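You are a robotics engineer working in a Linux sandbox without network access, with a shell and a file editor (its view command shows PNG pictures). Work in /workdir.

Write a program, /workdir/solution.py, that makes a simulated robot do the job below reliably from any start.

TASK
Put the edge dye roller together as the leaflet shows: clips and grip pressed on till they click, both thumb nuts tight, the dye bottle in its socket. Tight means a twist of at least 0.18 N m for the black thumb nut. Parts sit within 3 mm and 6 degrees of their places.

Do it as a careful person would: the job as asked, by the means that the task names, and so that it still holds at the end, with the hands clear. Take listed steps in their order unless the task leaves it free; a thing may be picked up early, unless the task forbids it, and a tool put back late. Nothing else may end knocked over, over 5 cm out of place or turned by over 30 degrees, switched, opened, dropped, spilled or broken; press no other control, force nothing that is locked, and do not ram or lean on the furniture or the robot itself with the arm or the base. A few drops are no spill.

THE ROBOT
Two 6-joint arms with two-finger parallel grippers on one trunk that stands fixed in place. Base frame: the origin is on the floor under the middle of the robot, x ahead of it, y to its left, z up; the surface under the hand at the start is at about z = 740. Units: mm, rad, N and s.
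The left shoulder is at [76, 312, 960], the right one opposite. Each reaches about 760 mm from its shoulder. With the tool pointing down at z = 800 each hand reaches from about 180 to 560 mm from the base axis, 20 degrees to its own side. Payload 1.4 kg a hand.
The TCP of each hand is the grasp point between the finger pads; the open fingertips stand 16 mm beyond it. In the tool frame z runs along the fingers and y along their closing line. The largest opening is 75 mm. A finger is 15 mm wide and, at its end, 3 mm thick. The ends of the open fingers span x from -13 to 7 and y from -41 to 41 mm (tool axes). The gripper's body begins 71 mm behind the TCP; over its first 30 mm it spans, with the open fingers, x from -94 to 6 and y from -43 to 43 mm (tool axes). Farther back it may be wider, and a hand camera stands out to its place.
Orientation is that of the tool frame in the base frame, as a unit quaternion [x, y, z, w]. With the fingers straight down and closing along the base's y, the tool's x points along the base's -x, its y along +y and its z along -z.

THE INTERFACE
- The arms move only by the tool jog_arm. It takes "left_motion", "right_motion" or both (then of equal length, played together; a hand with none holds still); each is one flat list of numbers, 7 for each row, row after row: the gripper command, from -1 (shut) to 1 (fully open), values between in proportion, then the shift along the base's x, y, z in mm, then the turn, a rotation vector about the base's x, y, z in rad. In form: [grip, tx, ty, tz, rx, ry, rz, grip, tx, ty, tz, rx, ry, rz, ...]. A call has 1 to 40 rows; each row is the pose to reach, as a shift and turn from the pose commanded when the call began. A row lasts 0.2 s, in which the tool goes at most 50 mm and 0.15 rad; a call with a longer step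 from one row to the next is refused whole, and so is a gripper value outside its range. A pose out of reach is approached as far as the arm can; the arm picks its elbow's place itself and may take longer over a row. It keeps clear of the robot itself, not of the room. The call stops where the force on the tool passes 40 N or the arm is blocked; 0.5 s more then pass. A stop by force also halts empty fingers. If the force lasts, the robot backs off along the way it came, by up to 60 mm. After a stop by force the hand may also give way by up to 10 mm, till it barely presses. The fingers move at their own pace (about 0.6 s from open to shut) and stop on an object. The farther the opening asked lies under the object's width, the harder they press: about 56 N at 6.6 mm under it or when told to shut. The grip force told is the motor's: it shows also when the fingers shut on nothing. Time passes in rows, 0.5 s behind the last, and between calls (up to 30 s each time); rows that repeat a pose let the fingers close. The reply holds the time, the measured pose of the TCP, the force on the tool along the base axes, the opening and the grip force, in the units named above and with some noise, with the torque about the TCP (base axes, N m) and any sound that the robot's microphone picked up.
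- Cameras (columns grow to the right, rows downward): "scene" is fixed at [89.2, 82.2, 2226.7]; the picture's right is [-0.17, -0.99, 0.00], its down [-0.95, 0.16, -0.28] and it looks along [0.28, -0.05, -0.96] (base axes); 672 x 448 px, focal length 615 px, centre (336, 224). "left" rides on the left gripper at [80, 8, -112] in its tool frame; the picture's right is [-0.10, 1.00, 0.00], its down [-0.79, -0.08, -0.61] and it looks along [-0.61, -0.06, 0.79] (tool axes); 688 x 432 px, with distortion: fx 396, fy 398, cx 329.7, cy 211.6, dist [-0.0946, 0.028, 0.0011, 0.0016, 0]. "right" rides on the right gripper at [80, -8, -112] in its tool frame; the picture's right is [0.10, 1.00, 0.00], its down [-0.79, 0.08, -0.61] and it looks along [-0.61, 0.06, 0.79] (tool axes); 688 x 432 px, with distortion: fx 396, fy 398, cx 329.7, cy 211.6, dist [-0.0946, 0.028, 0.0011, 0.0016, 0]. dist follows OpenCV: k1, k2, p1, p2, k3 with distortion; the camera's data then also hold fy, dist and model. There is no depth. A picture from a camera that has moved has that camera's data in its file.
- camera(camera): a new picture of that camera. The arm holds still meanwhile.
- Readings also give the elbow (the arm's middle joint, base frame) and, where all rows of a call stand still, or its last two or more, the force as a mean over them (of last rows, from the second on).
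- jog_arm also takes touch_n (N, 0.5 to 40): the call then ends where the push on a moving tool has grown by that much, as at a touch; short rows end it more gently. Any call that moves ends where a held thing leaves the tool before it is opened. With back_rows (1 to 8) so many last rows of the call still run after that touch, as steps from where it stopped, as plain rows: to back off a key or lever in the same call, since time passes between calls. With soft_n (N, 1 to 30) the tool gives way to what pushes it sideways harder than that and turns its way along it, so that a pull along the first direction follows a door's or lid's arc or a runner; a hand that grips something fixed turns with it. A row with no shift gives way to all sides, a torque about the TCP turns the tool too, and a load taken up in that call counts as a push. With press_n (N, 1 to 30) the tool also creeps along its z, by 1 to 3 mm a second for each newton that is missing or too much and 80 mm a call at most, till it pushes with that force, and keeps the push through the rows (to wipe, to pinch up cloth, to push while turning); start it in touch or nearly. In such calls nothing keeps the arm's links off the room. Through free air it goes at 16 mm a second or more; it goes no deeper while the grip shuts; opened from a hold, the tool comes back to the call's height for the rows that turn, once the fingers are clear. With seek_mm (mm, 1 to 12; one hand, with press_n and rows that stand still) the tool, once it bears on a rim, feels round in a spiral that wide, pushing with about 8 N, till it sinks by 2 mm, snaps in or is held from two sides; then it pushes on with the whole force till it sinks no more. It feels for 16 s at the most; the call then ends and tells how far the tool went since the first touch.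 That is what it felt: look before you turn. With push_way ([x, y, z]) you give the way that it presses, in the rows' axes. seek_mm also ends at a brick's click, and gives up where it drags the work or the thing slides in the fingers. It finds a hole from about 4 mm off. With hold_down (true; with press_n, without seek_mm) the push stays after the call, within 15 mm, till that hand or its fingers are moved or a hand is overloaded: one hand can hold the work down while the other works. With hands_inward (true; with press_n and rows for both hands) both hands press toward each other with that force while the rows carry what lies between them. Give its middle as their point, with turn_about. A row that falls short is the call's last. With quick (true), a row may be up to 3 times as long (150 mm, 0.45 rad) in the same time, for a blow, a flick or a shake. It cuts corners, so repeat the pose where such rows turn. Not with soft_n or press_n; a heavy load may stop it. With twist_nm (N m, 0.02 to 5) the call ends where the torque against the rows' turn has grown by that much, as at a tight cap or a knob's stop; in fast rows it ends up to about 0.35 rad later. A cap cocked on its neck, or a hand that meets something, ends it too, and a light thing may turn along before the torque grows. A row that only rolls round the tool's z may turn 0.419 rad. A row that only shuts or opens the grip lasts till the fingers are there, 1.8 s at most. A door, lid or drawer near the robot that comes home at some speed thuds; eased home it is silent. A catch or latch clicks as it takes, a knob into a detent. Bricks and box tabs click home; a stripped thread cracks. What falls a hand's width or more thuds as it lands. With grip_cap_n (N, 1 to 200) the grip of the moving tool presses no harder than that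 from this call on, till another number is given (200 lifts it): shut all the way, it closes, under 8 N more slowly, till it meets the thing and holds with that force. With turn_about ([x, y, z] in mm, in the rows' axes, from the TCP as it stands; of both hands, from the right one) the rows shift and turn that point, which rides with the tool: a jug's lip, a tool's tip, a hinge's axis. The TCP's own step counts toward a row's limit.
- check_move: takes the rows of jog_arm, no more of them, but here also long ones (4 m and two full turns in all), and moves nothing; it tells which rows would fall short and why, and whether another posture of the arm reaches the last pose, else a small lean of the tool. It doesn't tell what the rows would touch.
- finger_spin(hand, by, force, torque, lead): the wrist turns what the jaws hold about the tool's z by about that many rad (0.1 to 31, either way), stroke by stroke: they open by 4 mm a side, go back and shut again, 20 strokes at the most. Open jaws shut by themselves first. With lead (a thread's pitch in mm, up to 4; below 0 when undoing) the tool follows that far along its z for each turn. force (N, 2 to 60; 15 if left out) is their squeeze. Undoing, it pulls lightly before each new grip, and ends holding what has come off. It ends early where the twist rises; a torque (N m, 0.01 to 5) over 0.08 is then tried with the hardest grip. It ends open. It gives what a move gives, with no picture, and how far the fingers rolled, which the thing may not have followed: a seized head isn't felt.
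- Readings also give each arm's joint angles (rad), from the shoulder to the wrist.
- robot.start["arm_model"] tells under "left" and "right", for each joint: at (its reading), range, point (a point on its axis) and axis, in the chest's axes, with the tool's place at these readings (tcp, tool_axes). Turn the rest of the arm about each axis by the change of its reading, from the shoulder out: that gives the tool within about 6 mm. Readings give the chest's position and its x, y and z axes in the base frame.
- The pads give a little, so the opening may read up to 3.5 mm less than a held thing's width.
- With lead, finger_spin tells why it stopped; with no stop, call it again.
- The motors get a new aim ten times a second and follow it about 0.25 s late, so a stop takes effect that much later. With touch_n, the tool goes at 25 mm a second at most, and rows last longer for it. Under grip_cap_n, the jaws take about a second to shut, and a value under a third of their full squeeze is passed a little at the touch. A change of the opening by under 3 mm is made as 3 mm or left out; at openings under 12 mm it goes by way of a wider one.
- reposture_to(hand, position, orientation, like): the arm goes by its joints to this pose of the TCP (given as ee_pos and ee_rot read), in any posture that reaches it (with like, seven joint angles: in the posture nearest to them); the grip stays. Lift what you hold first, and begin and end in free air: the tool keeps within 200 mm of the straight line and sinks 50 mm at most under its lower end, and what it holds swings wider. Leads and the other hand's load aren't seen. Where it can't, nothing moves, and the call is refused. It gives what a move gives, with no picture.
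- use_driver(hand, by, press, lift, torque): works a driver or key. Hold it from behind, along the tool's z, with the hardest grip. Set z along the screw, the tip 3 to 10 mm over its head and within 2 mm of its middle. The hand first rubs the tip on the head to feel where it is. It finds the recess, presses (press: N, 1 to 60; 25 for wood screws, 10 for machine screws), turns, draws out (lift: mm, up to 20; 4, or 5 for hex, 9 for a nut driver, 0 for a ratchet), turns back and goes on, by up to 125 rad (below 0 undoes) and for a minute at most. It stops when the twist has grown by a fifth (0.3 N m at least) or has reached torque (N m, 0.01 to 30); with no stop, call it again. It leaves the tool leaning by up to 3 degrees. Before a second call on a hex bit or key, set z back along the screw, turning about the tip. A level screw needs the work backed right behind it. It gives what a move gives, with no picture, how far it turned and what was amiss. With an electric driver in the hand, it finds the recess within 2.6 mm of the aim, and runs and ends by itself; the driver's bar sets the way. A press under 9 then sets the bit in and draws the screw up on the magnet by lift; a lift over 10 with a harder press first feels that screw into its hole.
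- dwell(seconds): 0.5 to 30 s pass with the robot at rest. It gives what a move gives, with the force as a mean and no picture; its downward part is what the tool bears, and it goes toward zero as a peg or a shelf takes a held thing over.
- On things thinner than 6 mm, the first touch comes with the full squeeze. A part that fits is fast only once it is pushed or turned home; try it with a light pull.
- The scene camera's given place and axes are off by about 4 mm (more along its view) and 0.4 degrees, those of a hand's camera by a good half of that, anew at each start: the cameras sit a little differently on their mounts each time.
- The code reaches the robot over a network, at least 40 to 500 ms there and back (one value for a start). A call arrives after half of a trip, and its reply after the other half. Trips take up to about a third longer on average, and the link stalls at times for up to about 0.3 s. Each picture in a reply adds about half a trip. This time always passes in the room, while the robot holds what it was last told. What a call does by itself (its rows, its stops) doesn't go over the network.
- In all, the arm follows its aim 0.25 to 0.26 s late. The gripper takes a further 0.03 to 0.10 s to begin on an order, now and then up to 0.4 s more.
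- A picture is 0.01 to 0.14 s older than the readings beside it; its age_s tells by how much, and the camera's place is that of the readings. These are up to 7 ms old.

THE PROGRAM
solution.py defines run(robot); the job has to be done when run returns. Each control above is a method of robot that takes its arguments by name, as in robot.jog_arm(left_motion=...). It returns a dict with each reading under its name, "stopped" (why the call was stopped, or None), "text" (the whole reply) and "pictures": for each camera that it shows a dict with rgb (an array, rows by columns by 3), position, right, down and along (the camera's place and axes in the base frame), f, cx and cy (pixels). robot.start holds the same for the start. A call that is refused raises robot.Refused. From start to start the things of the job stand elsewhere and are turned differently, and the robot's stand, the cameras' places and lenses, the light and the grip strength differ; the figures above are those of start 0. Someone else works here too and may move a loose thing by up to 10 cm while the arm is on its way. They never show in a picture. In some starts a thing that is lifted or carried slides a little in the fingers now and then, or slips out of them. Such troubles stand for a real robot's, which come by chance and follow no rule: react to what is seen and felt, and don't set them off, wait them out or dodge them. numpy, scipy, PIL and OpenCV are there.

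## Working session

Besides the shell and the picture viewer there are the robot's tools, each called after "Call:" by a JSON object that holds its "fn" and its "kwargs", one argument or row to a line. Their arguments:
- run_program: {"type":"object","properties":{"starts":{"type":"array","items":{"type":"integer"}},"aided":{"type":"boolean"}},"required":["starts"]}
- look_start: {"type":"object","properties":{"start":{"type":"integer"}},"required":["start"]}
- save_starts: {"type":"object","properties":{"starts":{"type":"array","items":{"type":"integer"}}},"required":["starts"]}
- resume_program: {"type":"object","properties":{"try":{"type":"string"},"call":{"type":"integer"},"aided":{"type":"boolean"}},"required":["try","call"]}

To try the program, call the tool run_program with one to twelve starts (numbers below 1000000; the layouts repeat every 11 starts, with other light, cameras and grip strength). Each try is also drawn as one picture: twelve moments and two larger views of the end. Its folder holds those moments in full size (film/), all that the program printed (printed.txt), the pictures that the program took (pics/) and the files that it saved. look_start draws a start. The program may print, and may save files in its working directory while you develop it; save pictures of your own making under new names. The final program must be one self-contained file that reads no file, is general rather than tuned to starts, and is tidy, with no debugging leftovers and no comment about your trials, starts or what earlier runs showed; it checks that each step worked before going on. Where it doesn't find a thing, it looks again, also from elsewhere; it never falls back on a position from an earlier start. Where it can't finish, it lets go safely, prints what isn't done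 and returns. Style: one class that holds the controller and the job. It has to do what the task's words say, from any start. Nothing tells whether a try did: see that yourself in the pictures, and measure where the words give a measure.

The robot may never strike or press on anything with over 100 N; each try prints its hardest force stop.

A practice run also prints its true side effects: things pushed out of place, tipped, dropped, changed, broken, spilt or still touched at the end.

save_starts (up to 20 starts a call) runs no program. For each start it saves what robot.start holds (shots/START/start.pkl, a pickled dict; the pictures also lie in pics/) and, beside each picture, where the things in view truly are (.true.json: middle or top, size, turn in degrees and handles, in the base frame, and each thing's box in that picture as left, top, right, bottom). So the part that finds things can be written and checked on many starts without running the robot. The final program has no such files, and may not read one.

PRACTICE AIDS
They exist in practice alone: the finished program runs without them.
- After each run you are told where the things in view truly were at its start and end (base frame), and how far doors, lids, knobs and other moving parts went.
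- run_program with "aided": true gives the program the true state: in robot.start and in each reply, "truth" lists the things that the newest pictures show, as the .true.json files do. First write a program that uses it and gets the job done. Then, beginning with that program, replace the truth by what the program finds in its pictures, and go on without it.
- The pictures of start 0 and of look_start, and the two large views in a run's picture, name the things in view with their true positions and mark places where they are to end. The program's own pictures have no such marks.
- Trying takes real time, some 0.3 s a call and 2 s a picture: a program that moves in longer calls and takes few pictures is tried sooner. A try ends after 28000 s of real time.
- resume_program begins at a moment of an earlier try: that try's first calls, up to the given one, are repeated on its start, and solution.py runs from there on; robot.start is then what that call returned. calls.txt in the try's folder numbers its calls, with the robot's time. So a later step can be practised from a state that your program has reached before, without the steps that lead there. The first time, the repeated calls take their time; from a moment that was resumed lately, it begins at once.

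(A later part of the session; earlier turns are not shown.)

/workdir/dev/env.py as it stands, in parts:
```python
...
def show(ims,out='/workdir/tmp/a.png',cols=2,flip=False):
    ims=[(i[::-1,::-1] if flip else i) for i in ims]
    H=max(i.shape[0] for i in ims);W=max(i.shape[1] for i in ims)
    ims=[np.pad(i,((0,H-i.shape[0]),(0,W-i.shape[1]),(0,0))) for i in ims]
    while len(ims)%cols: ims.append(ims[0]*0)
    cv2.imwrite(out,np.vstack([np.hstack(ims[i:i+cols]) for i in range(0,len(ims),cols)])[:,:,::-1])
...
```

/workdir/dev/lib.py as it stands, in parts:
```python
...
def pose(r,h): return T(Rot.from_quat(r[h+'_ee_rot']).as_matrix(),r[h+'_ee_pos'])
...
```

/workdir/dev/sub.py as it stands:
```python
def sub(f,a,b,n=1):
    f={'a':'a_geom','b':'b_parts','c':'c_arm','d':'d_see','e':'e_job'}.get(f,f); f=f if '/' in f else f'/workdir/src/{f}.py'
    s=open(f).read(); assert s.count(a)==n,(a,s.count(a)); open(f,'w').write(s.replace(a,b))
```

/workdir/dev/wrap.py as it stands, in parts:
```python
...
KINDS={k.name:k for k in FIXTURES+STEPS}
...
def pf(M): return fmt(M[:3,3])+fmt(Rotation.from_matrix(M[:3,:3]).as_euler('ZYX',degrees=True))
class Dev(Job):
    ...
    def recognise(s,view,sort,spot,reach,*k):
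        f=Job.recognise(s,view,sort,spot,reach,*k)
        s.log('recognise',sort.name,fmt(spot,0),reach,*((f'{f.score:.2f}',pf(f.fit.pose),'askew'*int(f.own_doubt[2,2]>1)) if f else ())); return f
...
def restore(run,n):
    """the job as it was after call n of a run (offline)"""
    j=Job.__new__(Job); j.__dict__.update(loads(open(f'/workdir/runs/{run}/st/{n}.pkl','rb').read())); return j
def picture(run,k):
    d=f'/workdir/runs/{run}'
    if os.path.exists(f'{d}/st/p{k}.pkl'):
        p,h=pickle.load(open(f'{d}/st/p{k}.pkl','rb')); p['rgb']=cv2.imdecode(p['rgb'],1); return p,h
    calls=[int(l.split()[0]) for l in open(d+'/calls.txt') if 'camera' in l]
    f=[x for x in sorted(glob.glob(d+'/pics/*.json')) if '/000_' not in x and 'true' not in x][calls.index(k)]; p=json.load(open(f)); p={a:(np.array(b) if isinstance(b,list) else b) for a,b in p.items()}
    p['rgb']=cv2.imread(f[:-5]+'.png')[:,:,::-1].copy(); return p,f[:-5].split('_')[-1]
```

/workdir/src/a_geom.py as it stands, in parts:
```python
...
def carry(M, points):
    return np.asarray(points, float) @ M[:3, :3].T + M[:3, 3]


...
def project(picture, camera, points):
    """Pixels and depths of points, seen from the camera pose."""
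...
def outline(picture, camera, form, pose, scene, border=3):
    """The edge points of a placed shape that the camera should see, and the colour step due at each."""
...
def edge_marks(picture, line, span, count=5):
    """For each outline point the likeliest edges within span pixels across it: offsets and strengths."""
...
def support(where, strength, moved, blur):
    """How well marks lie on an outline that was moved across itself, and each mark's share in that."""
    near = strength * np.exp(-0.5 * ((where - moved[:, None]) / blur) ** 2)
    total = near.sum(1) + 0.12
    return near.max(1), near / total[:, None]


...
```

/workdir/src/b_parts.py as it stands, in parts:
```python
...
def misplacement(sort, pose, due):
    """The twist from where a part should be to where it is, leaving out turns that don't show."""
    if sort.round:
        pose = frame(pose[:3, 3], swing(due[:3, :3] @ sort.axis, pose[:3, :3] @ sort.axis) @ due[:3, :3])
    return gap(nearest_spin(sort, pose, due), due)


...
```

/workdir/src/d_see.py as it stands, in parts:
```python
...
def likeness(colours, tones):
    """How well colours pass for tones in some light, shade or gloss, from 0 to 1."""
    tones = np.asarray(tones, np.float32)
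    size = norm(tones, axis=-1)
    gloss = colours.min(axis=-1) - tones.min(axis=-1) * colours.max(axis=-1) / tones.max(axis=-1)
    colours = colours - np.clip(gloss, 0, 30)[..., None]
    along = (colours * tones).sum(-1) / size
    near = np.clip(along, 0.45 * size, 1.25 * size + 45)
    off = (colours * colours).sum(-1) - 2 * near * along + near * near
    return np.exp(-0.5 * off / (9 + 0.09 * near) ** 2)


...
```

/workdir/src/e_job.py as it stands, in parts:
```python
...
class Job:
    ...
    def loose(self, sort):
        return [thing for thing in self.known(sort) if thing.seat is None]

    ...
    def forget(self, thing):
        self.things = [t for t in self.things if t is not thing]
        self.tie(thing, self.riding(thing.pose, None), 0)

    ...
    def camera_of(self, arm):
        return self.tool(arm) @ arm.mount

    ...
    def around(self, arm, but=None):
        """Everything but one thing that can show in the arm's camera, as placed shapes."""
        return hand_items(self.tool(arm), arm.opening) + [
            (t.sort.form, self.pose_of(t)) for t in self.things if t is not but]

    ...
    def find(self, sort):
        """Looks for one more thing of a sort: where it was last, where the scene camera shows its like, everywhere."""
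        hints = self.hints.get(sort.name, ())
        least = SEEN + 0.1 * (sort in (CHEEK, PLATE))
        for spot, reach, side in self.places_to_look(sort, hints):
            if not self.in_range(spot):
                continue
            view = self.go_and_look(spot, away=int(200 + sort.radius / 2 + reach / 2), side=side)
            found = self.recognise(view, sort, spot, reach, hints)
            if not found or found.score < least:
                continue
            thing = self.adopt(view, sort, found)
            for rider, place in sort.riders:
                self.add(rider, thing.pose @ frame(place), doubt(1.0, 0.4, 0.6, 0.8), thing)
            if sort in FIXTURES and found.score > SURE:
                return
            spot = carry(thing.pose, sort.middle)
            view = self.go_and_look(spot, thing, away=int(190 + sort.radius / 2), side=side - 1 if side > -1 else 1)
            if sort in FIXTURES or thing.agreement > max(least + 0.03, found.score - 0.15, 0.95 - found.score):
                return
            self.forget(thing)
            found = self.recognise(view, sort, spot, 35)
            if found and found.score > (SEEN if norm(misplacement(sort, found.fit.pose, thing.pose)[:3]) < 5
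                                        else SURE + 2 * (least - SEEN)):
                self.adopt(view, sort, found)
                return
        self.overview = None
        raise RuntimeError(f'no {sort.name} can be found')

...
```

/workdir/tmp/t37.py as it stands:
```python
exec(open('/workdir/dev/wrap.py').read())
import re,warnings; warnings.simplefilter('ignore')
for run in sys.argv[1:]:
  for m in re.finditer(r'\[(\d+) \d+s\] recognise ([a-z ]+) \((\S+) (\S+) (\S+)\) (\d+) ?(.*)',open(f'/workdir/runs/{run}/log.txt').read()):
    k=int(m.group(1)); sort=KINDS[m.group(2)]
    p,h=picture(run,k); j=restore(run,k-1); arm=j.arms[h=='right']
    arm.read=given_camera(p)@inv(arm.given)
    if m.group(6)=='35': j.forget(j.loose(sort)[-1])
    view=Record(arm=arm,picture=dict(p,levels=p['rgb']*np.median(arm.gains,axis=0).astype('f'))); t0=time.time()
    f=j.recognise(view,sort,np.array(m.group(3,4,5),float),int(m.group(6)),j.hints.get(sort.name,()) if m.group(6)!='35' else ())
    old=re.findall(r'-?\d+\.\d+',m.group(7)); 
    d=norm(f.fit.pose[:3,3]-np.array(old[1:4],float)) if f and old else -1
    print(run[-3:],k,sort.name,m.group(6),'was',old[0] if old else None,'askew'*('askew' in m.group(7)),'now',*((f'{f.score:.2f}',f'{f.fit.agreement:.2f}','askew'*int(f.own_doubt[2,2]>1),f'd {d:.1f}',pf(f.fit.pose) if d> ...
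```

View /workdir/tmp/a.png

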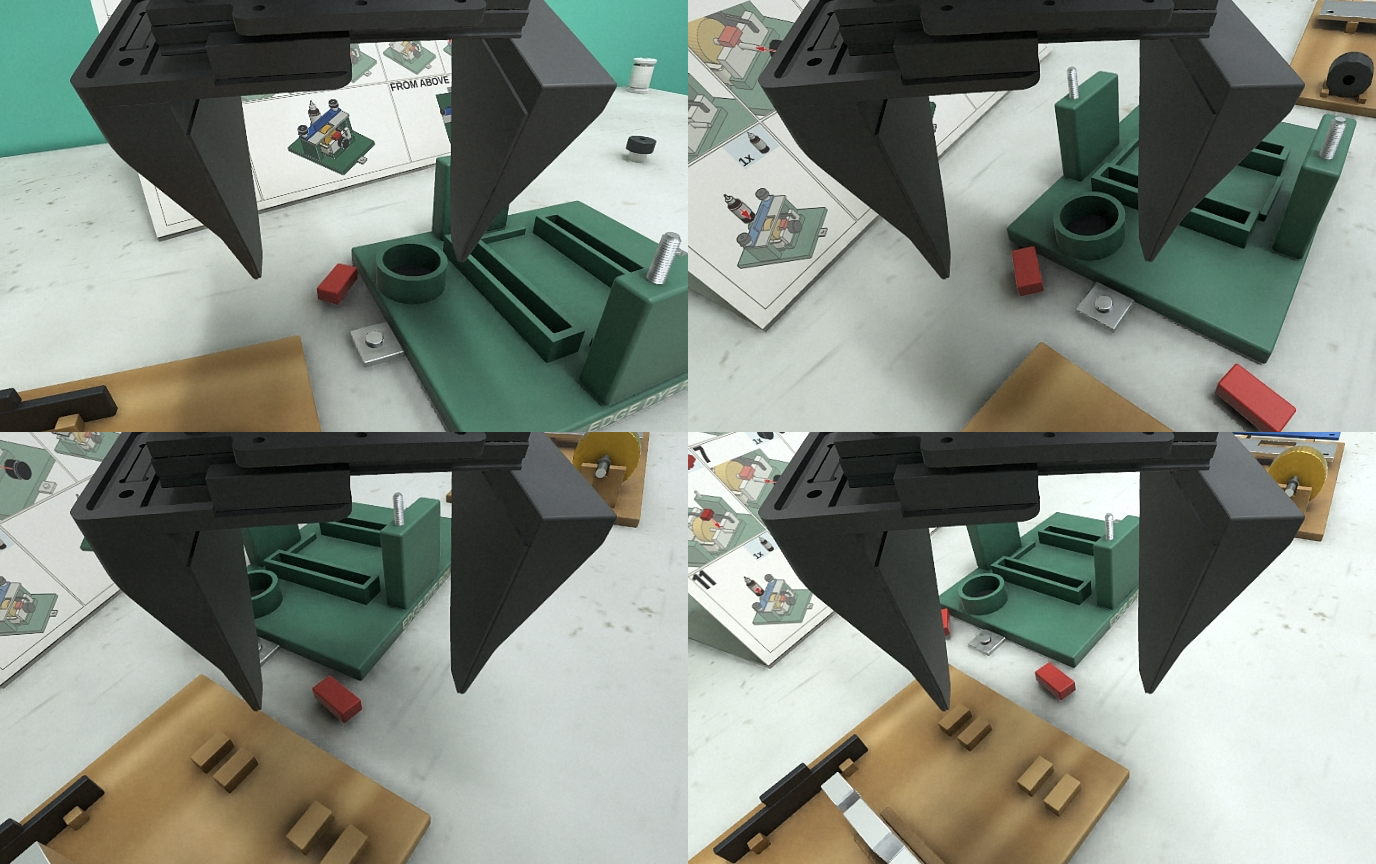

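```bash
cd /workdir; cat src/b_parts.py; sed -n '/^def outline/,$p' src/a_geom.py
```

```text
# ---------------------------------------------------------------- the kit
# Each part is described as it sits in the finished roller, in the base's axes.

TABLE = 740.0
ORIGIN = np.zeros(3)
SIDES = (-1, 1)
LEVEL = np.eye(3)


def pinch(point, axis, width, face, cost=0.0):
    """Two opposite faces for the pads: where to aim, the closing line, and the faces' extent (low, high)."""
    return Record(point=np.array(point, float), axis=axis, width=width, face=np.array(face, float), cost=cost)


def kind(name, parts, seats=(), pinches=(), rests=(LEVEL,), falls=(), fold=1, axis=Z, weight=0.0, way=-Z, entry=0.0,
         stop=0.0, drop=0.0, slack=(1.2, 1.2), play=(0.7, 0.7, 0.3, 0.4, 0.4, 0.6), press=(), host=None):
    """A sort of thing.

    rests: ways to set it down; falls: other ways it may lie; fold: the order of its symmetry about axis.
    It goes in along way. It meets a rim at entry before its seat, unless it is within slack (along x, and across), and
    slides in till stop before it, the last drop of that by itself. play: how loosely it sits, in mm and degrees;
    press: the forces to try till it snaps; host: the sort that takes it."""
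    form = shape(*parts)
    return Record(name=name, form=form, laden=form, middle=form.middle, radius=form.radius, weight=weight,
                  seats=[frame(p) for p in seats], pinches=pinches, rests=rests, falls=falls, axis=axis, round=fold > 2,
                  spins=np.array([frame(R=turn(axis, 360 * k / fold)) for k in range(fold)]),
                  way=way, entry=entry, stop=stop, drop=drop, slack=np.array(slack), press=press, host=host,
                  play=np.diag(np.r_[play[:3], rad(play[3:])] ** 2), riders=(), grasps=None)


def base_solids():
    solids = [box((-79.6, 79.6), (-99.8, 99.8), (0, 11.3), 'green', 4),
              rod((30.2, 78.2, 0), Z, (11.3, 27.6), 20.4, 'green'),
              rod((30.2, 78.2, 0), Z, (11.3, 27.6), 16.5, 'green', hole=True)]
    for s in SIDES:
        y, wall = 36.5 * s, (11.3, 25.3)
        solids += [box((62.7 * s, 77.7 * s), (-13.6, 39.7), (11.3, 67.4), 'green'),
                   rod((70 * s, 28, 0), Z, (67.4, 87.1), 2.6, 'steel', 2),
                   box((49.2 * s, 52.9 * s), (-19.7, 19.7), (11.3, 16.8), 'green'),
                   box((-12, 12), (99.8 * s, 122.2 * s), (0, 2.9), 'steel')]
        for t in SIDES:
            solids += [box((-49.7, 49.7), (y + 5.5 * t, y + 9.4 * t), wall, 'green'),
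                       box((45.7 * t, 49.7 * t), (y - 5.5, y + 5.5), wall, 'green')]
    return solids


BASE = kind('base', base_solids())
PARTS_BOARD = kind('parts board', [
    box((-85, 85), (-145, 145), (0, 8.3), 'wood', 5),
    *[box((-65, 5), (y + 5.5 * s, y + 11.3 * s), (8.3, 20), 'wood', 5) for y in (25, -35) for s in SIDES],
    *[box((60 + 3 * s, 60 + 9 * s), (y - 4, y + 4), (8.3, 19), 'wood', 5) for y in (15, -45) for s in SIDES],
    *[box((x, x + 10), (-120, -100), (8.3, 17), 'wood', 5) for x in (-70, -50, 0, 20)]])
ROLLER_REST = kind('roller rest', [
    box((-90, 90), (-150, 150), (0, 8.3), 'wood', 5),
    *[box((40.4 * s, 50 * s), (-145, -20.4), (8.3, 20.2), 'wood', 5) for s in SIDES],
    *[box((-50 + 5 * s, -50 + 18 * s), (y - 4, y + 4), (8.3, 44), 'wood', 5) for y in (55, 135) for s in SIDES],
    *[box((40 + 13 * s, 40 + 17 * s), (117, 146), (8.3, 14), 'wood', 5) for s in SIDES]])
TROUGH = kind('trough', [
    rounded_rim(47.8, 25.8, 27.6, 4.3, 'cream'), box((-46, 46), (-24, 24), (0, 2), 'cream', edges=False),
    *[box((-44, 44), (24 * s, 25.8 * s), (0, 27.6), 'cream', edges=False) for s in SIDES],
    *[box((46 * s, 47.8 * s), (-22, 22), (0, 27.6), 'cream', edges=False) for s in SIDES]],
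    seats=[(0, 0, 12)], fold=2, weight=0.4, entry=14, slack=(1.3, 1.3), play=(0.8, 0.8, 0.3, 0.4, 0.4, 0.9),
    pinches=[pinch((0, 0, 23), Y, 52, ((-48, 0, 0), (48, 0, 28))),
             *[pinch((47 * s, 0, 21), X, 2, ((47 * s, -24, 2), (47 * s, 24, 28)), 3) for s in SIDES],
             pinch((0, 25, 21), Y, 2, ((-46, 25, 2), (46, 25, 28)), 3)])
CHEEK = kind('cheek', [
    box(xs, (-5, 5), (0, top), 'steel', 2) for xs, top in
    (((-45, -12.9), 46), ((-12.9, -3.3), 32), ((-3.3, 22.7), 46), ((22.7, 29), 30), ((29, 45), 46))],
    seats=[(0, -36.5, 12), (0, 36.5, 12)], weight=1.1, entry=14, slack=(0.9, 0.8), play=(0.5, 0.4, 0.3, 2, 0.4, 0.4),
    rests=(LEVEL, *[turn(axis, 90 * s) for axis in (X, Y) for s in SIDES]),
    pinches=[pinch((4, 0, 39), Y, 10, ((-3, 0, 0), (22, 0, 46))),
             *[pinch((9, 3 * s, 23), Z, 46, ((-3, -5, 23), (22, 5, 23)), 1) for s in SIDES]])
ROLLER = kind('roller', [
    rod(ORIGIN, Y, (-9.8, 9.8), 27.9, 'brass'), rod(ORIGIN, Y, (-63.4, 46.2), 4, 'steel', 2),
    *[rod((0, 28 * s, 0), Y, (-2.3, 2.3), 6.4, 'steel', 2) for s in SIDES]],
    seats=[(-8, 0, 48)], fold=24, axis=Y, weight=4.0, entry=16.5, slack=(1.0, 1.3), play=(0.7, 1.2, 0.3, 0.4, 0.4, 0.7),
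    host=CHEEK, falls=(turn(X, 24), turn(X, -33)), pinches=[pinch((0, 0, 16), Y, 20, ((-14, 0, 5), (14, 0, 26)))])
WIPER = kind('wiper', [box((-2.3, 2.3), (-45.8, 45.8), (0.5, 15.2), 'black', 2),
                       box((-1.4, 1.4), (-13.7, 13.7), (15.2, 23.7), 'black', 2)],
             seats=[(25.9, 0, 42)], fold=2, weight=0.1, entry=16, slack=(0.8, 9), play=(0.6, 1.8, 0.3, 0.4, 2, 0.6),
             host=CHEEK,
             pinches=[pinch((0, 0, 19), X, 5, ((0, -13, 0), (0, 13, 24))),
                      pinch((0, 0, 20), Y, 27, ((-2.5, 0, 15), (2.5, 0, 24)), 0.5)])
CLIP = kind('clip', [box((-13.8, 13.8), (-6.8, 6.8), (6, 14), 'red', 1.5),
                     box((-3.7, 3.7), (-3.9, 3.9), (0, 6), 'red', 1.5)],
            seats=[(-8, -36.5, 53), (-8, 36.5, 53)], fold=2, weight=0.05, entry=5, stop=1.2, slack=(1.1, 9),
            play=(0.8, 1.5, 0.6, 2, 1, 2), press=(22, 26, 30), host=CHEEK,
            rests=(LEVEL, turn(X, 180), turn(X, 90)), falls=(turn(Y, 90), turn(Y, 28)),
            pinches=[*[pinch((x, 0, 10 + x / 5), Y, 14, ((-14, 0, 6), (14, 0, 14)), x / 8) for x in (0, 7)],
                     *[pinch((0, 0, z), X, 28, ((0, -7, 6), (0, 7, 14)), cost) for z, cost in ((10, 0.3), (7, 0.9))]])
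GRIP = kind('grip', [rod(ORIGIN, Y, (-9.6, 9.6), 15.7, 'black', 2),
                     rod(ORIGIN, Y, (-4, 9.6), 4.2, 'black', 1.5, hole=True)],
            seats=[(-8, -60, 48)], fold=24, axis=Y, weight=0.2, way=Y, entry=14, play=(1, 2.5, 0.6, 0.8, 0.4, 0.8),
            press=(16, 20, 24, 28), host=ROLLER,
            rests=(LEVEL, turn(X, 90), turn(X, -90)),
            pinches=[pinch(ORIGIN, X, 32, ((0, -10, -2), (0, 10, 2)))])
PLATE = kind('plate', [
    *[box(xs, ys, (0, 4.8), 'steel') for xs, ys in (((-80, 80), (-29, -23.6)), ((-80, 80), (1.5, 29)),
                                                    ((-80, -31.4), (-23.6, 1.5)), ((15, 80), (-23.6, 1.5)))],
    *[rod((70 * s, 17, 0), Z, (0, 4.8), 3.8, 'steel', 1.5, hole=True) for s in SIDES]],
    seats=[(0, 11, 68.2)], weight=3.0, entry=19, drop=4,
    pinches=[pinch((x, 0, z), Y, 58, ((-80, 0, 0), (80, 0, 5)), cost)
             for x, z, cost in ((0, 1, 0), (12, 1, 0), (6, 2.5, 3), (6, 4, 4), (6, 5.5, 5))])
FENCE = kind('fence', [
    box((-80, 80), (-13.5, 13.5), (0, 3.8), 'blue'), box((-35.6, 35.6), (-13.5, -8.6), (3.8, 20), 'blue'),
    *[rod((70 * s, 1.5, 0), Z, (0, 3.8), 3.8, 'blue', 1.5, hole=True) for s in SIDES]],
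    seats=[(0, 26.5, 73)], weight=0.4, entry=14.5, pinches=[pinch((0, -11, 13), Y, 5, ((-35, -11, 4), (35, -11, 20)))])
NUT = kind('nut', [rod(ORIGIN, Z, (12.6, 24.6), 13.7, 'black', 2), rod(ORIGIN, Z, (0, 12.6), 9.15, 'steel', 2),
                   rod(ORIGIN, Z, (0, 24.6), 3.1, 'black', 1.5, hole=True)],
           seats=[(-70, 28, 77.5), (70, 28, 77.5)], fold=24, weight=0.3, entry=10, stop=6, slack=(1.4, 1.4),
           play=(0.4, 0.4, 2.5, 1, 1, 1),
           rests=(LEVEL, turn(X, 180), turn(X, 90)), falls=(turn(X, 70),),
           pinches=[pinch((0, 0, 19), Y, 27, ((-3, 0, 12.6), (3, 0, 25))),
                    pinch((0, 0, 6), Y, 18, ((-2, 0, 0), (2, 0, 12.6)), 1)])
BOTTLE = kind('bottle', [
    rod(ORIGIN, Z, span, radius, tone) for span, radius, tone in
    (((0, 19.8), 16, 'brown'), ((19.8, 54.5), 16, 'white'), ((54.5, 59), 16, 'brown'), ((59, 69.2), (16, 8.8), 'brown'),
     ((69.2, 80.6), 8.8, 'white'), ((80.6, 97), (4.1, 1.8), 'white'))],
    seats=[(30.2, 78.2, 12)], fold=24, weight=0.6, entry=15.6, slack=(0.9, 0.9), play=(0.4, 0.4, 0.3, 0.8, 0.8, 1),
    rests=(LEVEL, turn(X, 90)),
    pinches=[pinch((0, 0, z), Y, 32, ((-2, 0, 2), (2, 0, 59))) for z in (50, 36)])

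STEPS = (TROUGH, CHEEK, ROLLER, WIPER, CLIP, GRIP, PLATE, FENCE, NUT, BOTTLE)
FIXTURES = (BASE, PARTS_BOARD, ROLLER_REST)
LOOSE = (BOTTLE, TROUGH, NUT, CLIP)


def stow(board, *riders):
    """Tells which parts lie ready on a board, and where."""
    forms = [(board.form, ORIGIN)] + [(sort.form, np.array(place, float)) for sort, place in riders]
    board.riders = riders
    board.laden = Record(solids=[set_off(solid, place) for form, place in forms for solid in form.solids],
                         rows=np.concatenate([form.rows + np.outer((1, 0, 0, 0), place) for form, place in forms]),
                         tones=np.concatenate([form.tones for form, _ in forms]),
                         middle=board.middle, radius=board.radius)


stow(PARTS_BOARD, (CHEEK, (-30, 25, 9)), (CHEEK, (-30, -35, 9)), (WIPER, (60, -15, 9)))
stow(ROLLER_REST, (ROLLER, (-50, 95, 41)), (GRIP, (40, 131, 25)), (PLATE, (0, -51, 21)), (FENCE, (0, -125, 21)))


def lowest(form, pose):
    return carry(pose, form.corners)[:, 2].min()


def resting(sort, R, place):
    """The pose of a part turned by R, with its middle over place and its lowest point at place's height."""
    pose = frame(place - R @ sort.middle, R)
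    return shifted(pose, Z * (place[2] - lowest(sort.form, pose)))


def nearest_spin(sort, pose, other):
    """Of the poses that look the same as this one, the one that is turned most like the other."""
    same = pose @ sort.spins
    return same[np.argmax((same[:, :3, :3] * other[:3, :3]).sum(axis=(1, 2)))]


def misplacement(sort, pose, due):
    """The twist from where a part should be to where it is, leaving out turns that don't show."""
    if sort.round:
        pose = frame(pose[:3, 3], swing(due[:3, :3] @ sort.axis, pose[:3, :3] @ sort.axis) @ due[:3, :3])
    return gap(nearest_spin(sort, pose, due), due)


def stances(sort, step, fallen=True):
    """The distinct orientations in which a part can lie on a level surface, step degrees apart."""
    if not sort.seats:
        return [turn(Z, yaw) for yaw in np.arange(-48, 49, step)]
    found = []
    for R in sort.rests + sort.falls * fallen:
        period = 360 / len(sort.spins) if abs((R @ sort.axis)[2]) > 0.99 else 360
        found += [turn(Z, yaw) @ R for yaw in np.arange(0, period - 1e-6, step)]
    return found
def outline(picture, camera, form, pose, scene, border=3):
    """The edge points of a placed shape that the camera should see, and the colour step due at each."""
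    eye = camera[:3, 3]
    p = carry(pose, form.rows[:, 0])
    along, n1, n2 = (form.rows[:, k] @ pose[:3, :3].T for k in (1, 2, 3))
    way = unit(eye - p)
    f1, f2 = (n1 * way).sum(1), (n2 * way).sum(1)
    rim = f1 * f2 < 0
    pixels, depth = project(picture, camera, p)
    crease = (f1 > 0.06) & (f2 > 0.06) & ((n1 * n2).sum(1) < 0.9)
    end_on = np.abs((along * way).sum(1)) > 0.97
    k = np.flatnonzero((rim | crease) & in_frame(picture, pixels, depth, border) & ~end_on)
    across = unit(np.cross(along[k], way[k]))
    across *= np.sign((across * (n1 + n2)[k]).sum(1, keepdims=True) + 1e-9)
    beside = np.where(rim[k], depth[k] * 1.2 / picture['f'], 0)
    reach, tones = first_hits(scene, eye, p[k] + across * beside[:, None])
    clear = (1 - reach) * depth[k] < np.where(rim[k], 2.2, 0.7)
    due = np.where(rim[k, None], tones - form.tones[k], np.nan)
    k, across, due = k[clear], across[clear], due[clear]
    run = unit(project(picture, camera, p[k] + 0.5 * along[k])[0] - pixels[k])
    normal = run[:, ::-1] * (1, -1)
    step = ((project(picture, camera, p[k] + 0.1 * across)[0] - pixels[k]) * normal).sum(1, keepdims=True) * 10
    return Record(points=p[k], pixels=pixels[k], normal=normal * np.sign(step), due=due, rim=rim[k],
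                  tones=form.tones[k], gain=across * np.abs(step))


def edge_marks(picture, line, span, count=5):
    """For each outline point the likeliest edges within span pixels across it: offsets and strengths."""
    offsets = np.arange(-span - 3, span + 3.01, 0.5)
    grid = line.pixels[:, None] + offsets[None, :, None] * line.normal[:, None]
    run = (line.normal[:, ::-1] * (1, -1))[:, None]
    strips = [cv2.remap(picture['levels'], (grid + s * run).astype(np.float32), None, cv2.INTER_LINEAR,
                        borderMode=cv2.BORDER_REPLICATE) for s in (-1.3, 0, 1.3)]
    colours = sum(strips) / 3
    slope = gaussian_filter1d(colours, 1.3, axis=1, order=1) * 2
    askew = norm(gaussian_filter1d(strips[2] - strips[0], 1.3, axis=1), axis=2) / 2.6
    contrast = np.nan_to_num(norm(line.due, axis=1))[:, None]
    known = contrast > 45
    size = norm(slope, axis=2)
    alike = (slope * unit(np.nan_to_num(line.due))[:, None]).sum(2) / (size + 1e-6)
    fits = np.where(known, np.clip(0.25 + 1.5 * alike, 0.03, 1), 1)
    floor = 1.5 + 0.025 * colours.mean(axis=2) + 0.025 * contrast * known
    a, b, c = size[:, :-2], size[:, 1:-1], size[:, 2:]
    strength = np.where((b > a) & (b >= c) & (np.abs(offsets[1:-1]) <= span),
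                        (fits * size ** 2 / (size ** 2 + floor ** 2 + 5 * askew ** 2))[:, 1:-1], 0)
    where = offsets[1:-1] + 0.25 * np.clip((a - c) / np.minimum(a - 2 * b + c, -1e-6), -1, 1)
    best = np.argsort(-strength, axis=1)[:, :count]
    return np.take_along_axis(where, best, 1), np.take_along_axis(strength, best, 1)


def support(where, strength, moved, blur):
    """How well marks lie on an outline that was moved across itself, and each mark's share in that."""
    near = strength * np.exp(-0.5 * ((where - moved[:, None]) / blur) ** 2)
    total = near.sum(1) + 0.12
    return near.max(1), near / total[:, None]


def best_shift(J, where, strength, root, mean, span, rng):
    """The parameter change (prior: mean, and root of the covariance) that lays an outline on marks within span.

    Returns the change and the information that the picture gives about it."""
    A = J @ root
    rest = J @ mean
    worth = min(1.0, 6.0 / np.sqrt(len(J)))

    def settle(e):
        for blur in (1.8, 1.4, 1.1, 0.9, 0.8, 0.7):
            share = support(where, strength, A @ e + rest, blur)[1]
            w = share.sum(1) * worth / blur ** 2
            aim = (share * where).sum(1) / (share.sum(1) + 1e-9) - rest
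            e = np.linalg.solve((A.T * w) @ A + np.eye(6), A.T @ (w * aim))
        fit = support(where, strength, A @ e + rest, 1.0)[0]
        return worth * np.log(fit + 0.2).sum() - 0.5 * e @ e, e, w

    def scattered(seeds, count, pixels):
        scatter = np.linalg.cholesky(inv(A.T @ A / len(A) * 6 / pixels ** 2 + np.eye(6)))
        steps = rng.normal(size=(count * len(seeds), 6)) * rng.uniform(0.4, 1.3, (count * len(seeds), 1))
        return np.r_[seeds, np.repeat(seeds, count, axis=0) + steps @ scatter.T]

    kept = here = np.linalg.solve(root, -mean)[None]
    if span > 5:
        bins = np.arange(-span - 6, span + 6, 0.5)
        few = rng.permutation(len(J))[:240]
        for count, pixels, blur, keep in ((1800, span * 0.7, max(1.8, span / 6), 40),
                                          (30, span * 0.3, max(1.5, span / 9), 20), (30, span * 0.15, 1.2, 4)):
            tries = scattered(kept, count, pixels)
            table = np.log(0.2 + (strength[few, :, None] * np.exp(
                -0.5 * ((where[few, :, None] - bins) / blur) ** 2)).max(1))
            at = np.clip((tries @ A[few].T + rest[few] - bins[0]) * 2 + 0.5, 0, len(bins) - 1).astype(int)
            score = table[np.arange(len(few)), at].mean(1) * len(J) * worth - 0.5 * (tries ** 2).sum(1)
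            kept = tries[np.argsort(-score)[:keep]]
        kept = np.r_[here, kept]
    _, e, w = max(map(settle, kept), key=lambda r: r[0])
    return root @ e + mean, (J.T * w) @ J
```

```bash
cd /workdir; cat > tmp/t38.py <<'E'
exec(open('/workdir/dev/wrap.py').read())
import warnings; warnings.simplefilter('ignore')
run=sys.argv[1]; sort=KINDS[sys.argv[2]]; ims=[]
for a in sys.argv[3:]:
    k,x,y=map(int,a.split(','))
    p,h=picture(run,k); j=restore(run,k); arm=j.arms[h=='right']
    for t in j.loose(sort):
        if norm(t.pose[:2,3]-(x,y))<30: j.forget(t)
    view=Record(arm=arm,picture=dict(p,levels=p['rgb']*np.median(arm.gains,axis=0).astype('f')))
    f=j.recognise(view,sort,np.array((x,y,745.)),35); cam=j.camera_of(arm)
    print(k,f.score,f.fit.agreement,pf(f.fit.pose),np.median(arm.gains,axis=0))
    line=outline(view.picture,cam,sort.form,f.fit.pose,j.around(arm)+[(sort.form,f.fit.pose)])
    where,strength=edge_marks(view.picture,line,4); fit=support(where,strength,np.zeros(len(where)),1.0)[0]
    inner=line.pixels-2.2*line.normal; col=cv2.remap(view.picture['levels'],inner[None].astype('f'),None,cv2.INTER_LINEAR)[0]
    print(len(fit),line.rim.sum(),'fit rim',fit[line.rim].mean(),'crease',fit[~line.rim].mean(),'like',likeness(col,line.tones)[line.rim].mean(),np.median(col,0),line.tones[0])
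    S=7; u,v=project(p,cam,carry(f.fit.pose,sort.middle))[0].astype(int); W=36
    im=cv2.resize(np.pad(p['rgb'],((W,W),(W,W),(0,0)))[v:v+2*W,u:u+2*W],None,fx=S,fy=S,interpolation=cv2.INTER_CUBIC)
    for q,g,r in zip(line.pixels,fit,line.rim): cv2.circle(im,tuple(((q-(u-W,v-W)+.5)*S).astype(int).tolist()),2,(int(255*(1-g)),int(255*g),255*int(not r)),-1)
    ims.append(im[::-1,::-1].copy())
show(ims,cols=3)
E
timeout 100 python3 tmp/t38.py 018_start128 clip 31,630,168 33,630,168 35,503,173 37,503,173 81,630,168 83,630,168
```

```text
31 0.4804191354802964 0.4804191354802964 (630.2 168.8 739.9)(138.2 -0.0 0.1) [0.9  0.87 0.85]
104 71 fit rim 0.6816560218439575 crease 0.7544962355680116 like 0.5069487 [69.48 34.97 30.92] [175  48  43]
33 0.33497813863212617 0.33497813863212617 (630.3 168.6 739.9)(137.5 0.0 0.0) [0.91 0.87 0.85]
73 64 fit rim 0.443333102937323 crease 0.863549598075039 like 0.76044434 [109.74  44.54  39.25] [175  48  43]
35 0.5722878084814097 0.5722878084814097 (502.8 173.3 740.0)(166.1 0.0 -0.0) [0.9  0.87 0.85]
73 64 fit rim 0.6390483690229911 crease 0.7944674527643578 like 0.9133465 [130.46  51.31  44.89] [175  48  43]
37 0.4194988436112978 0.4194988436112978 (503.2 173.3 739.9)(164.9 -0.0 -0.0) [0.9  0.87 0.85]
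96 64 fit rim 0.5172447372136791 crease 0.6468968853403121 like 0.5837232 [98.34 40.71 35.28] [175  48  43]
81 0.39517830089009415 0.47440959389033577 (630.2 169.0 740.0)(138.7 0.0 0.0) [0.9  0.87 0.85]
56 31 fit rim 0.5037904796609992 crease 0.8139687887124167 like 0.82367384 [132.36  66.67  60.47] [175  48  43]
83 0.5188285668347292 0.5188285668347292 (630.5 168.7 739.8)(138.2 -0.1 -0.1) [0.9  0.87 0.85]
107 73 fit rim 0.767847267416542 crease 0.707543235857953 like 0.43739742 [87.72 40.18 36.32] [175  48  43]
```

View /workdir/tmp/a.png

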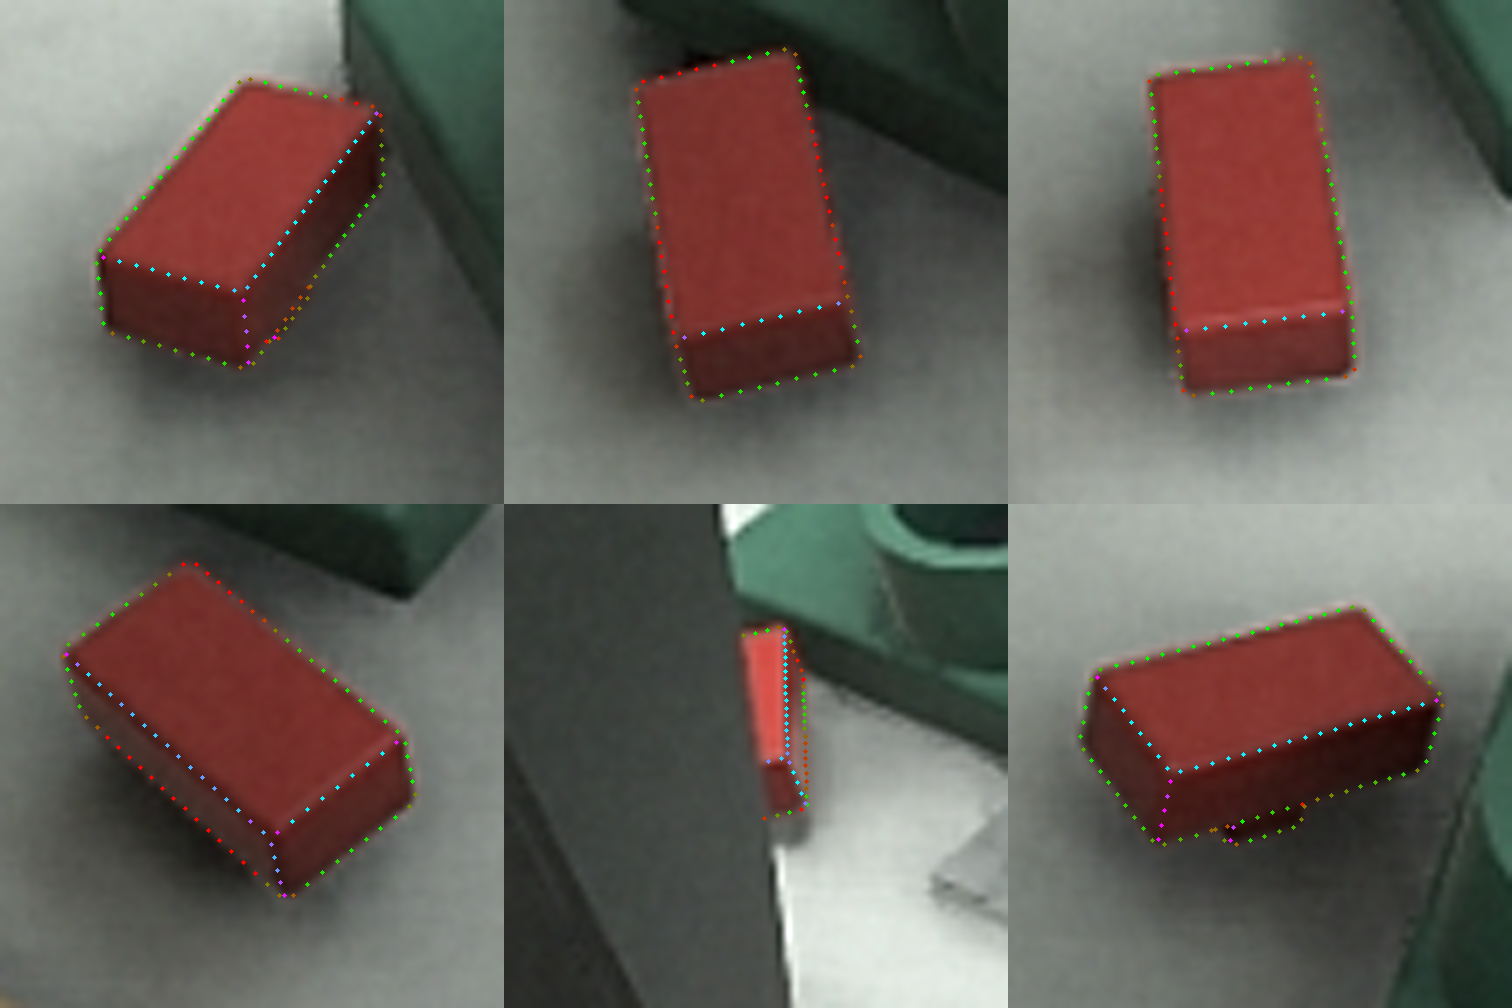

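```bash
cd /workdir; cp -r src old/src_pre20; cat dev/sub.py; grep -n -A6 '^TONES' src/a_geom.py; cat tmp/rp.sh; cat dev/cmp.py; cat dev/env.py
```

```text
def sub(f,a,b,n=1):
    f={'a':'a_geom','b':'b_parts','c':'c_arm','d':'d_see','e':'e_job'}.get(f,f); f=f if '/' in f else f'/workdir/src/{f}.py'
    s=open(f).read(); assert s.count(a)==n,(a,s.count(a)); open(f,'w').write(s.replace(a,b))
100:TONES = dict(table=(200, 200, 190), green=(52, 95, 70), wood=(170, 120, 66), red=(175, 48, 43),
101-             black=(45, 45, 47), blue=(40, 78, 155), brass=(175, 130, 25), cream=(200, 197, 182),
102-             brown=(52, 32, 28), white=(200, 200, 205), steel=(np.nan,) * 3)
103-
104-
105-def hull(corners, tone, step=3.0, edges=True):
106-    corners = np.array(corners, float)
#!/bin/bash
# rp.sh name [sorts]
n=$1; shift
(timeout 280 python3 dev/replay.py ${n}_a '018_start12[1-5]' $@ 2>&1 | tail -3) & (timeout 280 python3 dev/replay.py ${n}_b '018_start1[23][67890]' $@ 2>&1 | tail -3) & wait
import pickle,sys,glob,numpy as np
np.set_printoptions(precision=2,suppress=True,linewidth=200)
def load(n):
    o={}
    for f in glob.glob(f'/workdir/tmp/{n}_?.pkl'): o.update(pickle.load(open(f,'rb')))
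    return o
A=[load(n) for n in sys.argv[1:]]
for s in 'trough cheek roller wiper clip grip plate fence nut bottle'.split():
    keys=[k for k in A[0] if A[0][k][0]==s and all(k in a for a in A)]
    if not keys: continue
    for n,a in zip(sys.argv[1:],A):
        o=np.array([a[k][1] for k in keys]); o[:,3:]=np.degrees(o[:,3:]); e=np.abs(o[:,:3]-np.median(o[:,:3],0))
        print(f'{s:7s}{n:6s}{len(keys):3d} mean',o[:,:3].mean(0),'sd',o.std(0),'max',e.max(0))
import sys,os; sys.path.insert(0,'/workdir/dev'); os.environ['OPENBLAS_NUM_THREADS']='1'
import lib,pickle,time,json,glob
for _f in sorted(glob.glob('/workdir/src/*.py')): exec(compile(open(_f).read(),_f,'exec'))
np.set_printoptions(precision=2,suppress=True,linewidth=200)
rng=np.random.default_rng(0)
def draw(p,cam,items,scene,sc=2,col=(255,0,255),im=None):
    if im is None: im=cv2.resize(p['rgb'],None,fx=sc,fy=sc,interpolation=cv2.INTER_CUBIC)
    for f,M in items:
        for q in outline(p,cam,f,M,scene).pixels: cv2.circle(im,tuple(((q+.5)*sc*16-8).round().astype(int)),11,col,-1,cv2.LINE_AA,4)
    return im
def show(ims,out='/workdir/tmp/a.png',cols=2,flip=False):
    ims=[(i[::-1,::-1] if flip else i) for i in ims]
    H=max(i.shape[0] for i in ims);W=max(i.shape[1] for i in ims)
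    ims=[np.pad(i,((0,H-i.shape[0]),(0,W-i.shape[1]),(0,0))) for i in ims]
    while len(ims)%cols: ims.append(ims[0]*0)
    cv2.imwrite(out,np.vstack([np.hstack(ims[i:i+cols]) for i in range(0,len(ims),cols)])[:,:,::-1])
NAMES={'dye trough':TROUGH,'small dye bottle':BOTTLE,'bearing cheek':CHEEK,'black wiper bar':WIPER,'brass roller':ROLLER,'steel work plate':PLATE,'blue guide fence':FENCE,'red bearing clip':CLIP,'black turning grip':GRIP,'black thumb nut':NUT,'roller parts board':PARTS_BOARD,'roller rest':ROLLER_REST}
```

```bash
cd /workdir; bash tmp/rp.sh base0 > /dev/null; python3 - <<'E'
exec(open('dev/sub.py').read())
sub('a','''def edge_marks(picture, line, span, count=5):''','''def hue(colours):
    """What is left of colours when their brightness is taken out, and so is much the same in light and shade."""
    grey = colours.mean(axis=-1, keepdims=True)
    return (colours - grey) / (grey + 12)


def edge_marks(picture, line, span, count=5):''')
sub('a','''    fits = np.where(known, np.clip(0.25 + 1.5 * alike, 0.03, 1), 1)
''','''    tint = np.nan_to_num(hue(line.tones + line.due) - hue(line.tones))[:, None]
    tinted = (gaussian_filter1d(hue(colours), 2.5, axis=1, order=1) * tint).sum(2) / ((tint * tint).sum(2) + 0.3)
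    fits = np.where(known, np.clip(np.maximum(0.25 + 1.5 * alike, 24 * tinted - 0.4), 0.03, 1), 1)
''')
sub('d','''    near = np.clip(along, 0.45 * size, 1.25 * size + 45)
''','''    near = np.clip(along, np.maximum(0.25 + 0.25 * tones.min(axis=-1) / tones.max(axis=-1), 0.3).clip(max=0.45) * size,
                   1.25 * size + 45)
''')
E
timeout 100 python3 tmp/t38.py 018_start128 clip 31,630,168 33,630,168 35,503,173 37,503,173 81,630,168 83,630,168
```

```text
31 0.6142276839504693 0.6142276839504693 (630.2 168.8 739.9)(138.1 -0.0 0.1) [0.9  0.87 0.85]
104 71 fit rim 0.6947324981004159 crease 0.7541273377419362 like 0.8717479 [69.48 34.98 30.92] [175  48  43]
33 0.6543572249011586 0.6543572249011586 (630.2 168.7 740.1)(137.1 -0.0 0.1) [0.91 0.87 0.85]
73 64 fit rim 0.7231933455841781 crease 0.8744879694067532 like 0.9310327 [109.29  44.55  39.2 ] [175  48  43]
35 0.6909352136309217 0.6909352136309217 (502.8 173.3 740.0)(166.0 0.0 0.0) [0.9  0.87 0.85]
73 64 fit rim 0.7706775126901381 crease 0.7949284469921936 like 0.938406 [130.42  51.32  44.96] [175  48  43]
37 0.5528985234310325 0.5528985234310325 (503.2 173.3 739.9)(165.0 -0.0 -0.1) [0.9  0.87 0.85]
96 64 fit rim 0.6197557781490732 crease 0.6452061398590578 like 0.8502879 [98.07 40.73 35.25] [175  48  43]
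81 0.4024139454407252 0.48309594935334577 (630.2 169.0 740.0)(138.7 0.0 0.0) [0.9  0.87 0.85]
56 31 fit rim 0.5038768069093402 crease 0.8156722080109639 like 0.8519864 [132.36  66.67  60.47] [175  48  43]
83 0.6171633239625425 0.6171633239625425 (630.5 168.7 739.8)(137.9 -0.1 -0.1) [0.9  0.87 0.85]
107 73 fit rim 0.767059071841962 crease 0.7027106394861599 like 0.7331895 [87.5  40.49 35.9 ] [175  48  43]
```

```bash
cd /workdir; python3 - <<'E'
exec(open('dev/sub.py').read())
sub('d','''    near = np.clip(along, np.maximum(0.25 + 0.25 * tones.min(axis=-1) / tones.max(axis=-1), 0.3).clip(max=0.45) * size,
                   1.25 * size + 45)
''','''    near = np.clip(along, np.minimum(0.25 + 0.25 * pallor, 0.45) * size, 1.25 * size + 45)
''')
sub('d','''    size = norm(tones, axis=-1)
    gloss = colours.min(axis=-1) - tones.min(axis=-1) * colours.max(axis=-1) / tones.max(axis=-1)
''','''    size, pallor = norm(tones, axis=-1), tones.min(axis=-1) / tones.max(axis=-1)
    gloss = colours.min(axis=-1) - pallor * colours.max(axis=-1)
''')
E
bash tmp/rp.sh hue1; python3 dev/cmp.py base0 hue1; cp tmp/o1.txt tmp/o1_old.txt; cp tmp/o2.txt tmp/o2_old.txt
(timeout 260 python3 tmp/t37.py 018_start12{1,2,3,4,5} > tmp/o1.txt 2>&1 &) ; timeout 260 python3 tmp/t37.py 018_start12{6,7,8} 018_start13{0,1} > tmp/o2.txt 2>&1; sleep 5
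python3 - <<'E'
import re,collections
def L(*fs):
    o={}
    for f in fs:
        for l in open(f):
            m=re.match(r'(\d+) (\d+) ([a-z ]+) (\d+) was.* now (\d\.\d+)',l)
            if m:o[m.group(1,2,3)]=float(m.group(5))
    return o
a,b=L('tmp/o1_old.txt','tmp/o2_old.txt'),L('tmp/o1.txt','tmp/o2.txt')
d=collections.defaultdict(list)
for k in a:
    if k in b: d[k[2]].append(f'{a[k]:.2f}>{b[k]:.2f}'.replace('0.',''))
for k,v in d.items(): print(k,' '.join(sorted(v)))
E
```

```text
trough base0  10 mean [1.44 0.57 0.61] sd [1.42 0.9  0.38 0.26 0.21 0.15] max [3.53 2.01 0.68]
trough hue1   10 mean [1.43 0.57 0.61] sd [1.42 0.9  0.38 0.26 0.21 0.16] max [3.53 2.02 0.69]
cheek  base0  19 mean [ 0.85 -0.06 -0.02] sd [1.03 0.73 0.67 0.17 0.14 0.12] max [1.77 1.49 1.7 ]
cheek  hue1   19 mean [ 0.85 -0.06 -0.02] sd [1.01 0.73 0.67 0.18 0.14 0.12] max [1.76 1.55 1.71]
roller base0   9 mean [0.07 0.63 0.64] sd [0.68 0.92 0.25 0.11 0.   0.09] max [1.24 2.   0.37]
roller hue1    9 mean [-0.02  0.63  0.7 ] sd [0.68 0.92 0.24 0.09 0.   0.08] max [1.13 2.01 0.35]
wiper  base0   9 mean [0.65 0.91 0.3 ] sd [0.8  1.36 0.48 0.13 0.84 0.43] max [1.81 2.9  0.91]
wiper  hue1    9 mean [0.64 0.91 0.3 ] sd [0.8  1.36 0.48 0.13 0.85 0.42] max [1.81 2.9  0.91]
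clip   base0  17 mean [ 0.24 -0.34  0.89] sd [0.93 0.72 0.74 0.34 1.07 0.77] max [2.33 1.85 2.17]
clip   hue1   17 mean [ 0.49 -0.39  0.73] sd [0.82 0.74 0.53 0.55 1.4  0.77] max [1.86 1.97 1.47]
grip   base0   9 mean [-0.39  2.51  0.18] sd [0.39 1.12 0.53 0.1  0.   0.06] max [0.62 2.64 1.02]
grip   hue1    9 mean [-0.39  2.53  0.15] sd [0.4  1.06 0.53 0.11 0.   0.05] max [0.67 2.41 1.01]
plate  base0   9 mean [0.39 0.73 2.13] sd [1.17 0.73 0.88 0.13 0.11 0.06] max [1.96 1.44 1.39]
plate  hue1    9 mean [0.37 0.74 2.14] sd [1.14 0.71 0.89 0.13 0.12 0.07] max [1.8  1.34 1.43]
fence  base0   9 mean [0.41 0.43 0.26] sd [1.06 0.65 0.44 0.15 0.07 0.12] max [2.71 1.14 1.1 ]
fence  hue1    9 mean [0.38 0.43 0.26] sd [1.06 0.65 0.43 0.14 0.06 0.11] max [2.59 1.19 0.99]
nut    base0  17 mean [-0.35  0.03  6.02] sd [0.57 0.87 0.4  0.31 0.5  0.  ] max [1.62 1.65 1.16]
nut    hue1   17 mean [-0.35  0.03  6.03] sd [0.57 0.87 0.41 0.31 0.5  0.  ] max [1.59 1.65 1.15]
bottle base0   8 mean [ 1.16 -0.89  1.07] sd [0.86 1.14 0.69 0.13 0.25 0.  ] max [1.64 2.17 1.54]
bottle hue1    8 mean [ 1.22 -0.91  1.08] sd [0.84 1.19 0.7  0.14 0.22 0.  ] max [1.68 2.18 1.54]
base 62>62 68>68 69>69 70>70 71>71 72>72 73>73 75>75 76>76 77>77
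parts board 61>61 62>63 66>67 69>69 70>70 71>71 71>72 72>72 72>72 74>74
roller rest 57>57 62>62 62>63 64>64 64>65 65>65 65>66 65>66 66>69 67>68
bottle 53>53 54>54 55>55 55>55 56>56 56>56 56>56 57>57 57>58 59>59 60>60
trough 48>48 53>53 57>57 57>57 59>59 61>61 61>61 61>61 63>63 63>63 66>66 68>68 71>71 72>72 76>76
nut 53>53 66>66 66>66 69>69 70>70 70>70 70>70 70>70 70>70 71>70 71>71 71>71 71>71 71>71 72>72 72>72 73>73 73>73 73>73 73>73 73>73 74>74 74>74 75>75 75>75 75>75 75>75 75>75 75>75 76>76
clip 06>17 07>08 09>10 11>21 13>13 13>14 15>24 16>23 17>17 17>23 18>19 19>16 21>21 23>29 31>42 34>32 35>67 36>26 39>39 40>66 42>56 47>61 49>61 51>60 53>59 55>59 55>66 57>64 57>69 59>60 59>69 60>60 60>60 61>61 61>62 61>63 62>66 63>64 64>64 65>69 67>67 67>70 67>70 68>69 68>70 70>70 70>70 70>71 70>71 70>71 70>71 70>72 71>71 71>75 72>72
cheek 58>58
wiper 77>77
grip 64>64
fence 74>77
```

```bash
cd /workdir; python3 - <<'E'
exec(open('dev/sub.py').read())
sub('e','''            if found and found.score > (SEEN if norm(misplacement(sort, found.fit.pose, thing.pose)[:3]) < 5
                                        else SURE + 2 * (least - SEEN)):
''','''            if found and found.score > (SEEN + 0.05 if norm(misplacement(sort, found.fit.pose, thing.pose)[:3]) < 5
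                                        else SURE + 2 * (least - SEEN)):
''')
E
(timeout 400 python3 dev/sim.py 3 380 > tmp/s3.txt 2>&1 &); timeout 400 python3 dev/sim.py 8 380 > tmp/s8.txt 2>&1; sleep 10; tail -5 tmp/s3.txt tmp/s8.txt; grep -E 'MISHAP|centre|END|Trace|Error' runs/sim3/log.txt runs/sim8/log.txt | cut -c1-200
```

```text
runs/sim3/log.txt:[175 356s] MISHAP the wiper does not seem to sit
runs/sim3/log.txt:[288 589s] == centre the wiper
runs/sim3/log.txt:[292 597s] centre wiper 0 (-1.3 0.8 0.0)(0.2 -3.0 0.3) 0.61 1.84
runs/sim3/log.txt:[497 1084s] END cpu 62
runs/sim8/log.txt:[175 350s] MISHAP the wiper does not seem to sit
runs/sim8/log.txt:[264 539s] == centre the wiper
runs/sim8/log.txt:[268 547s] centre wiper 0 (-1.3 0.8 -0.0)(0.2 -2.9 0.1) 0.62 1.85
runs/sim8/log.txt:[435 920s] MISHAP the nut was missed
runs/sim8/log.txt:[457 964s] MISHAP the nut was missed
runs/sim8/log.txt:[462 976s] MISHAP the nut cannot be brought to its place
runs/sim8/log.txt:[467 981s] MISHAP the nut cannot be brought to its place
runs/sim8/log.txt:[472 987s] MISHAP the nut cannot be brought to its place
runs/sim8/log.txt:[477 993s] MISHAP the nut cannot be brought to its place
runs/sim8/log.txt:[499 1030s] MISHAP the nut was missed
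runs/sim8/log.txt:[505 1049s] END cpu 108
tail: option used in invalid context -- 5
```

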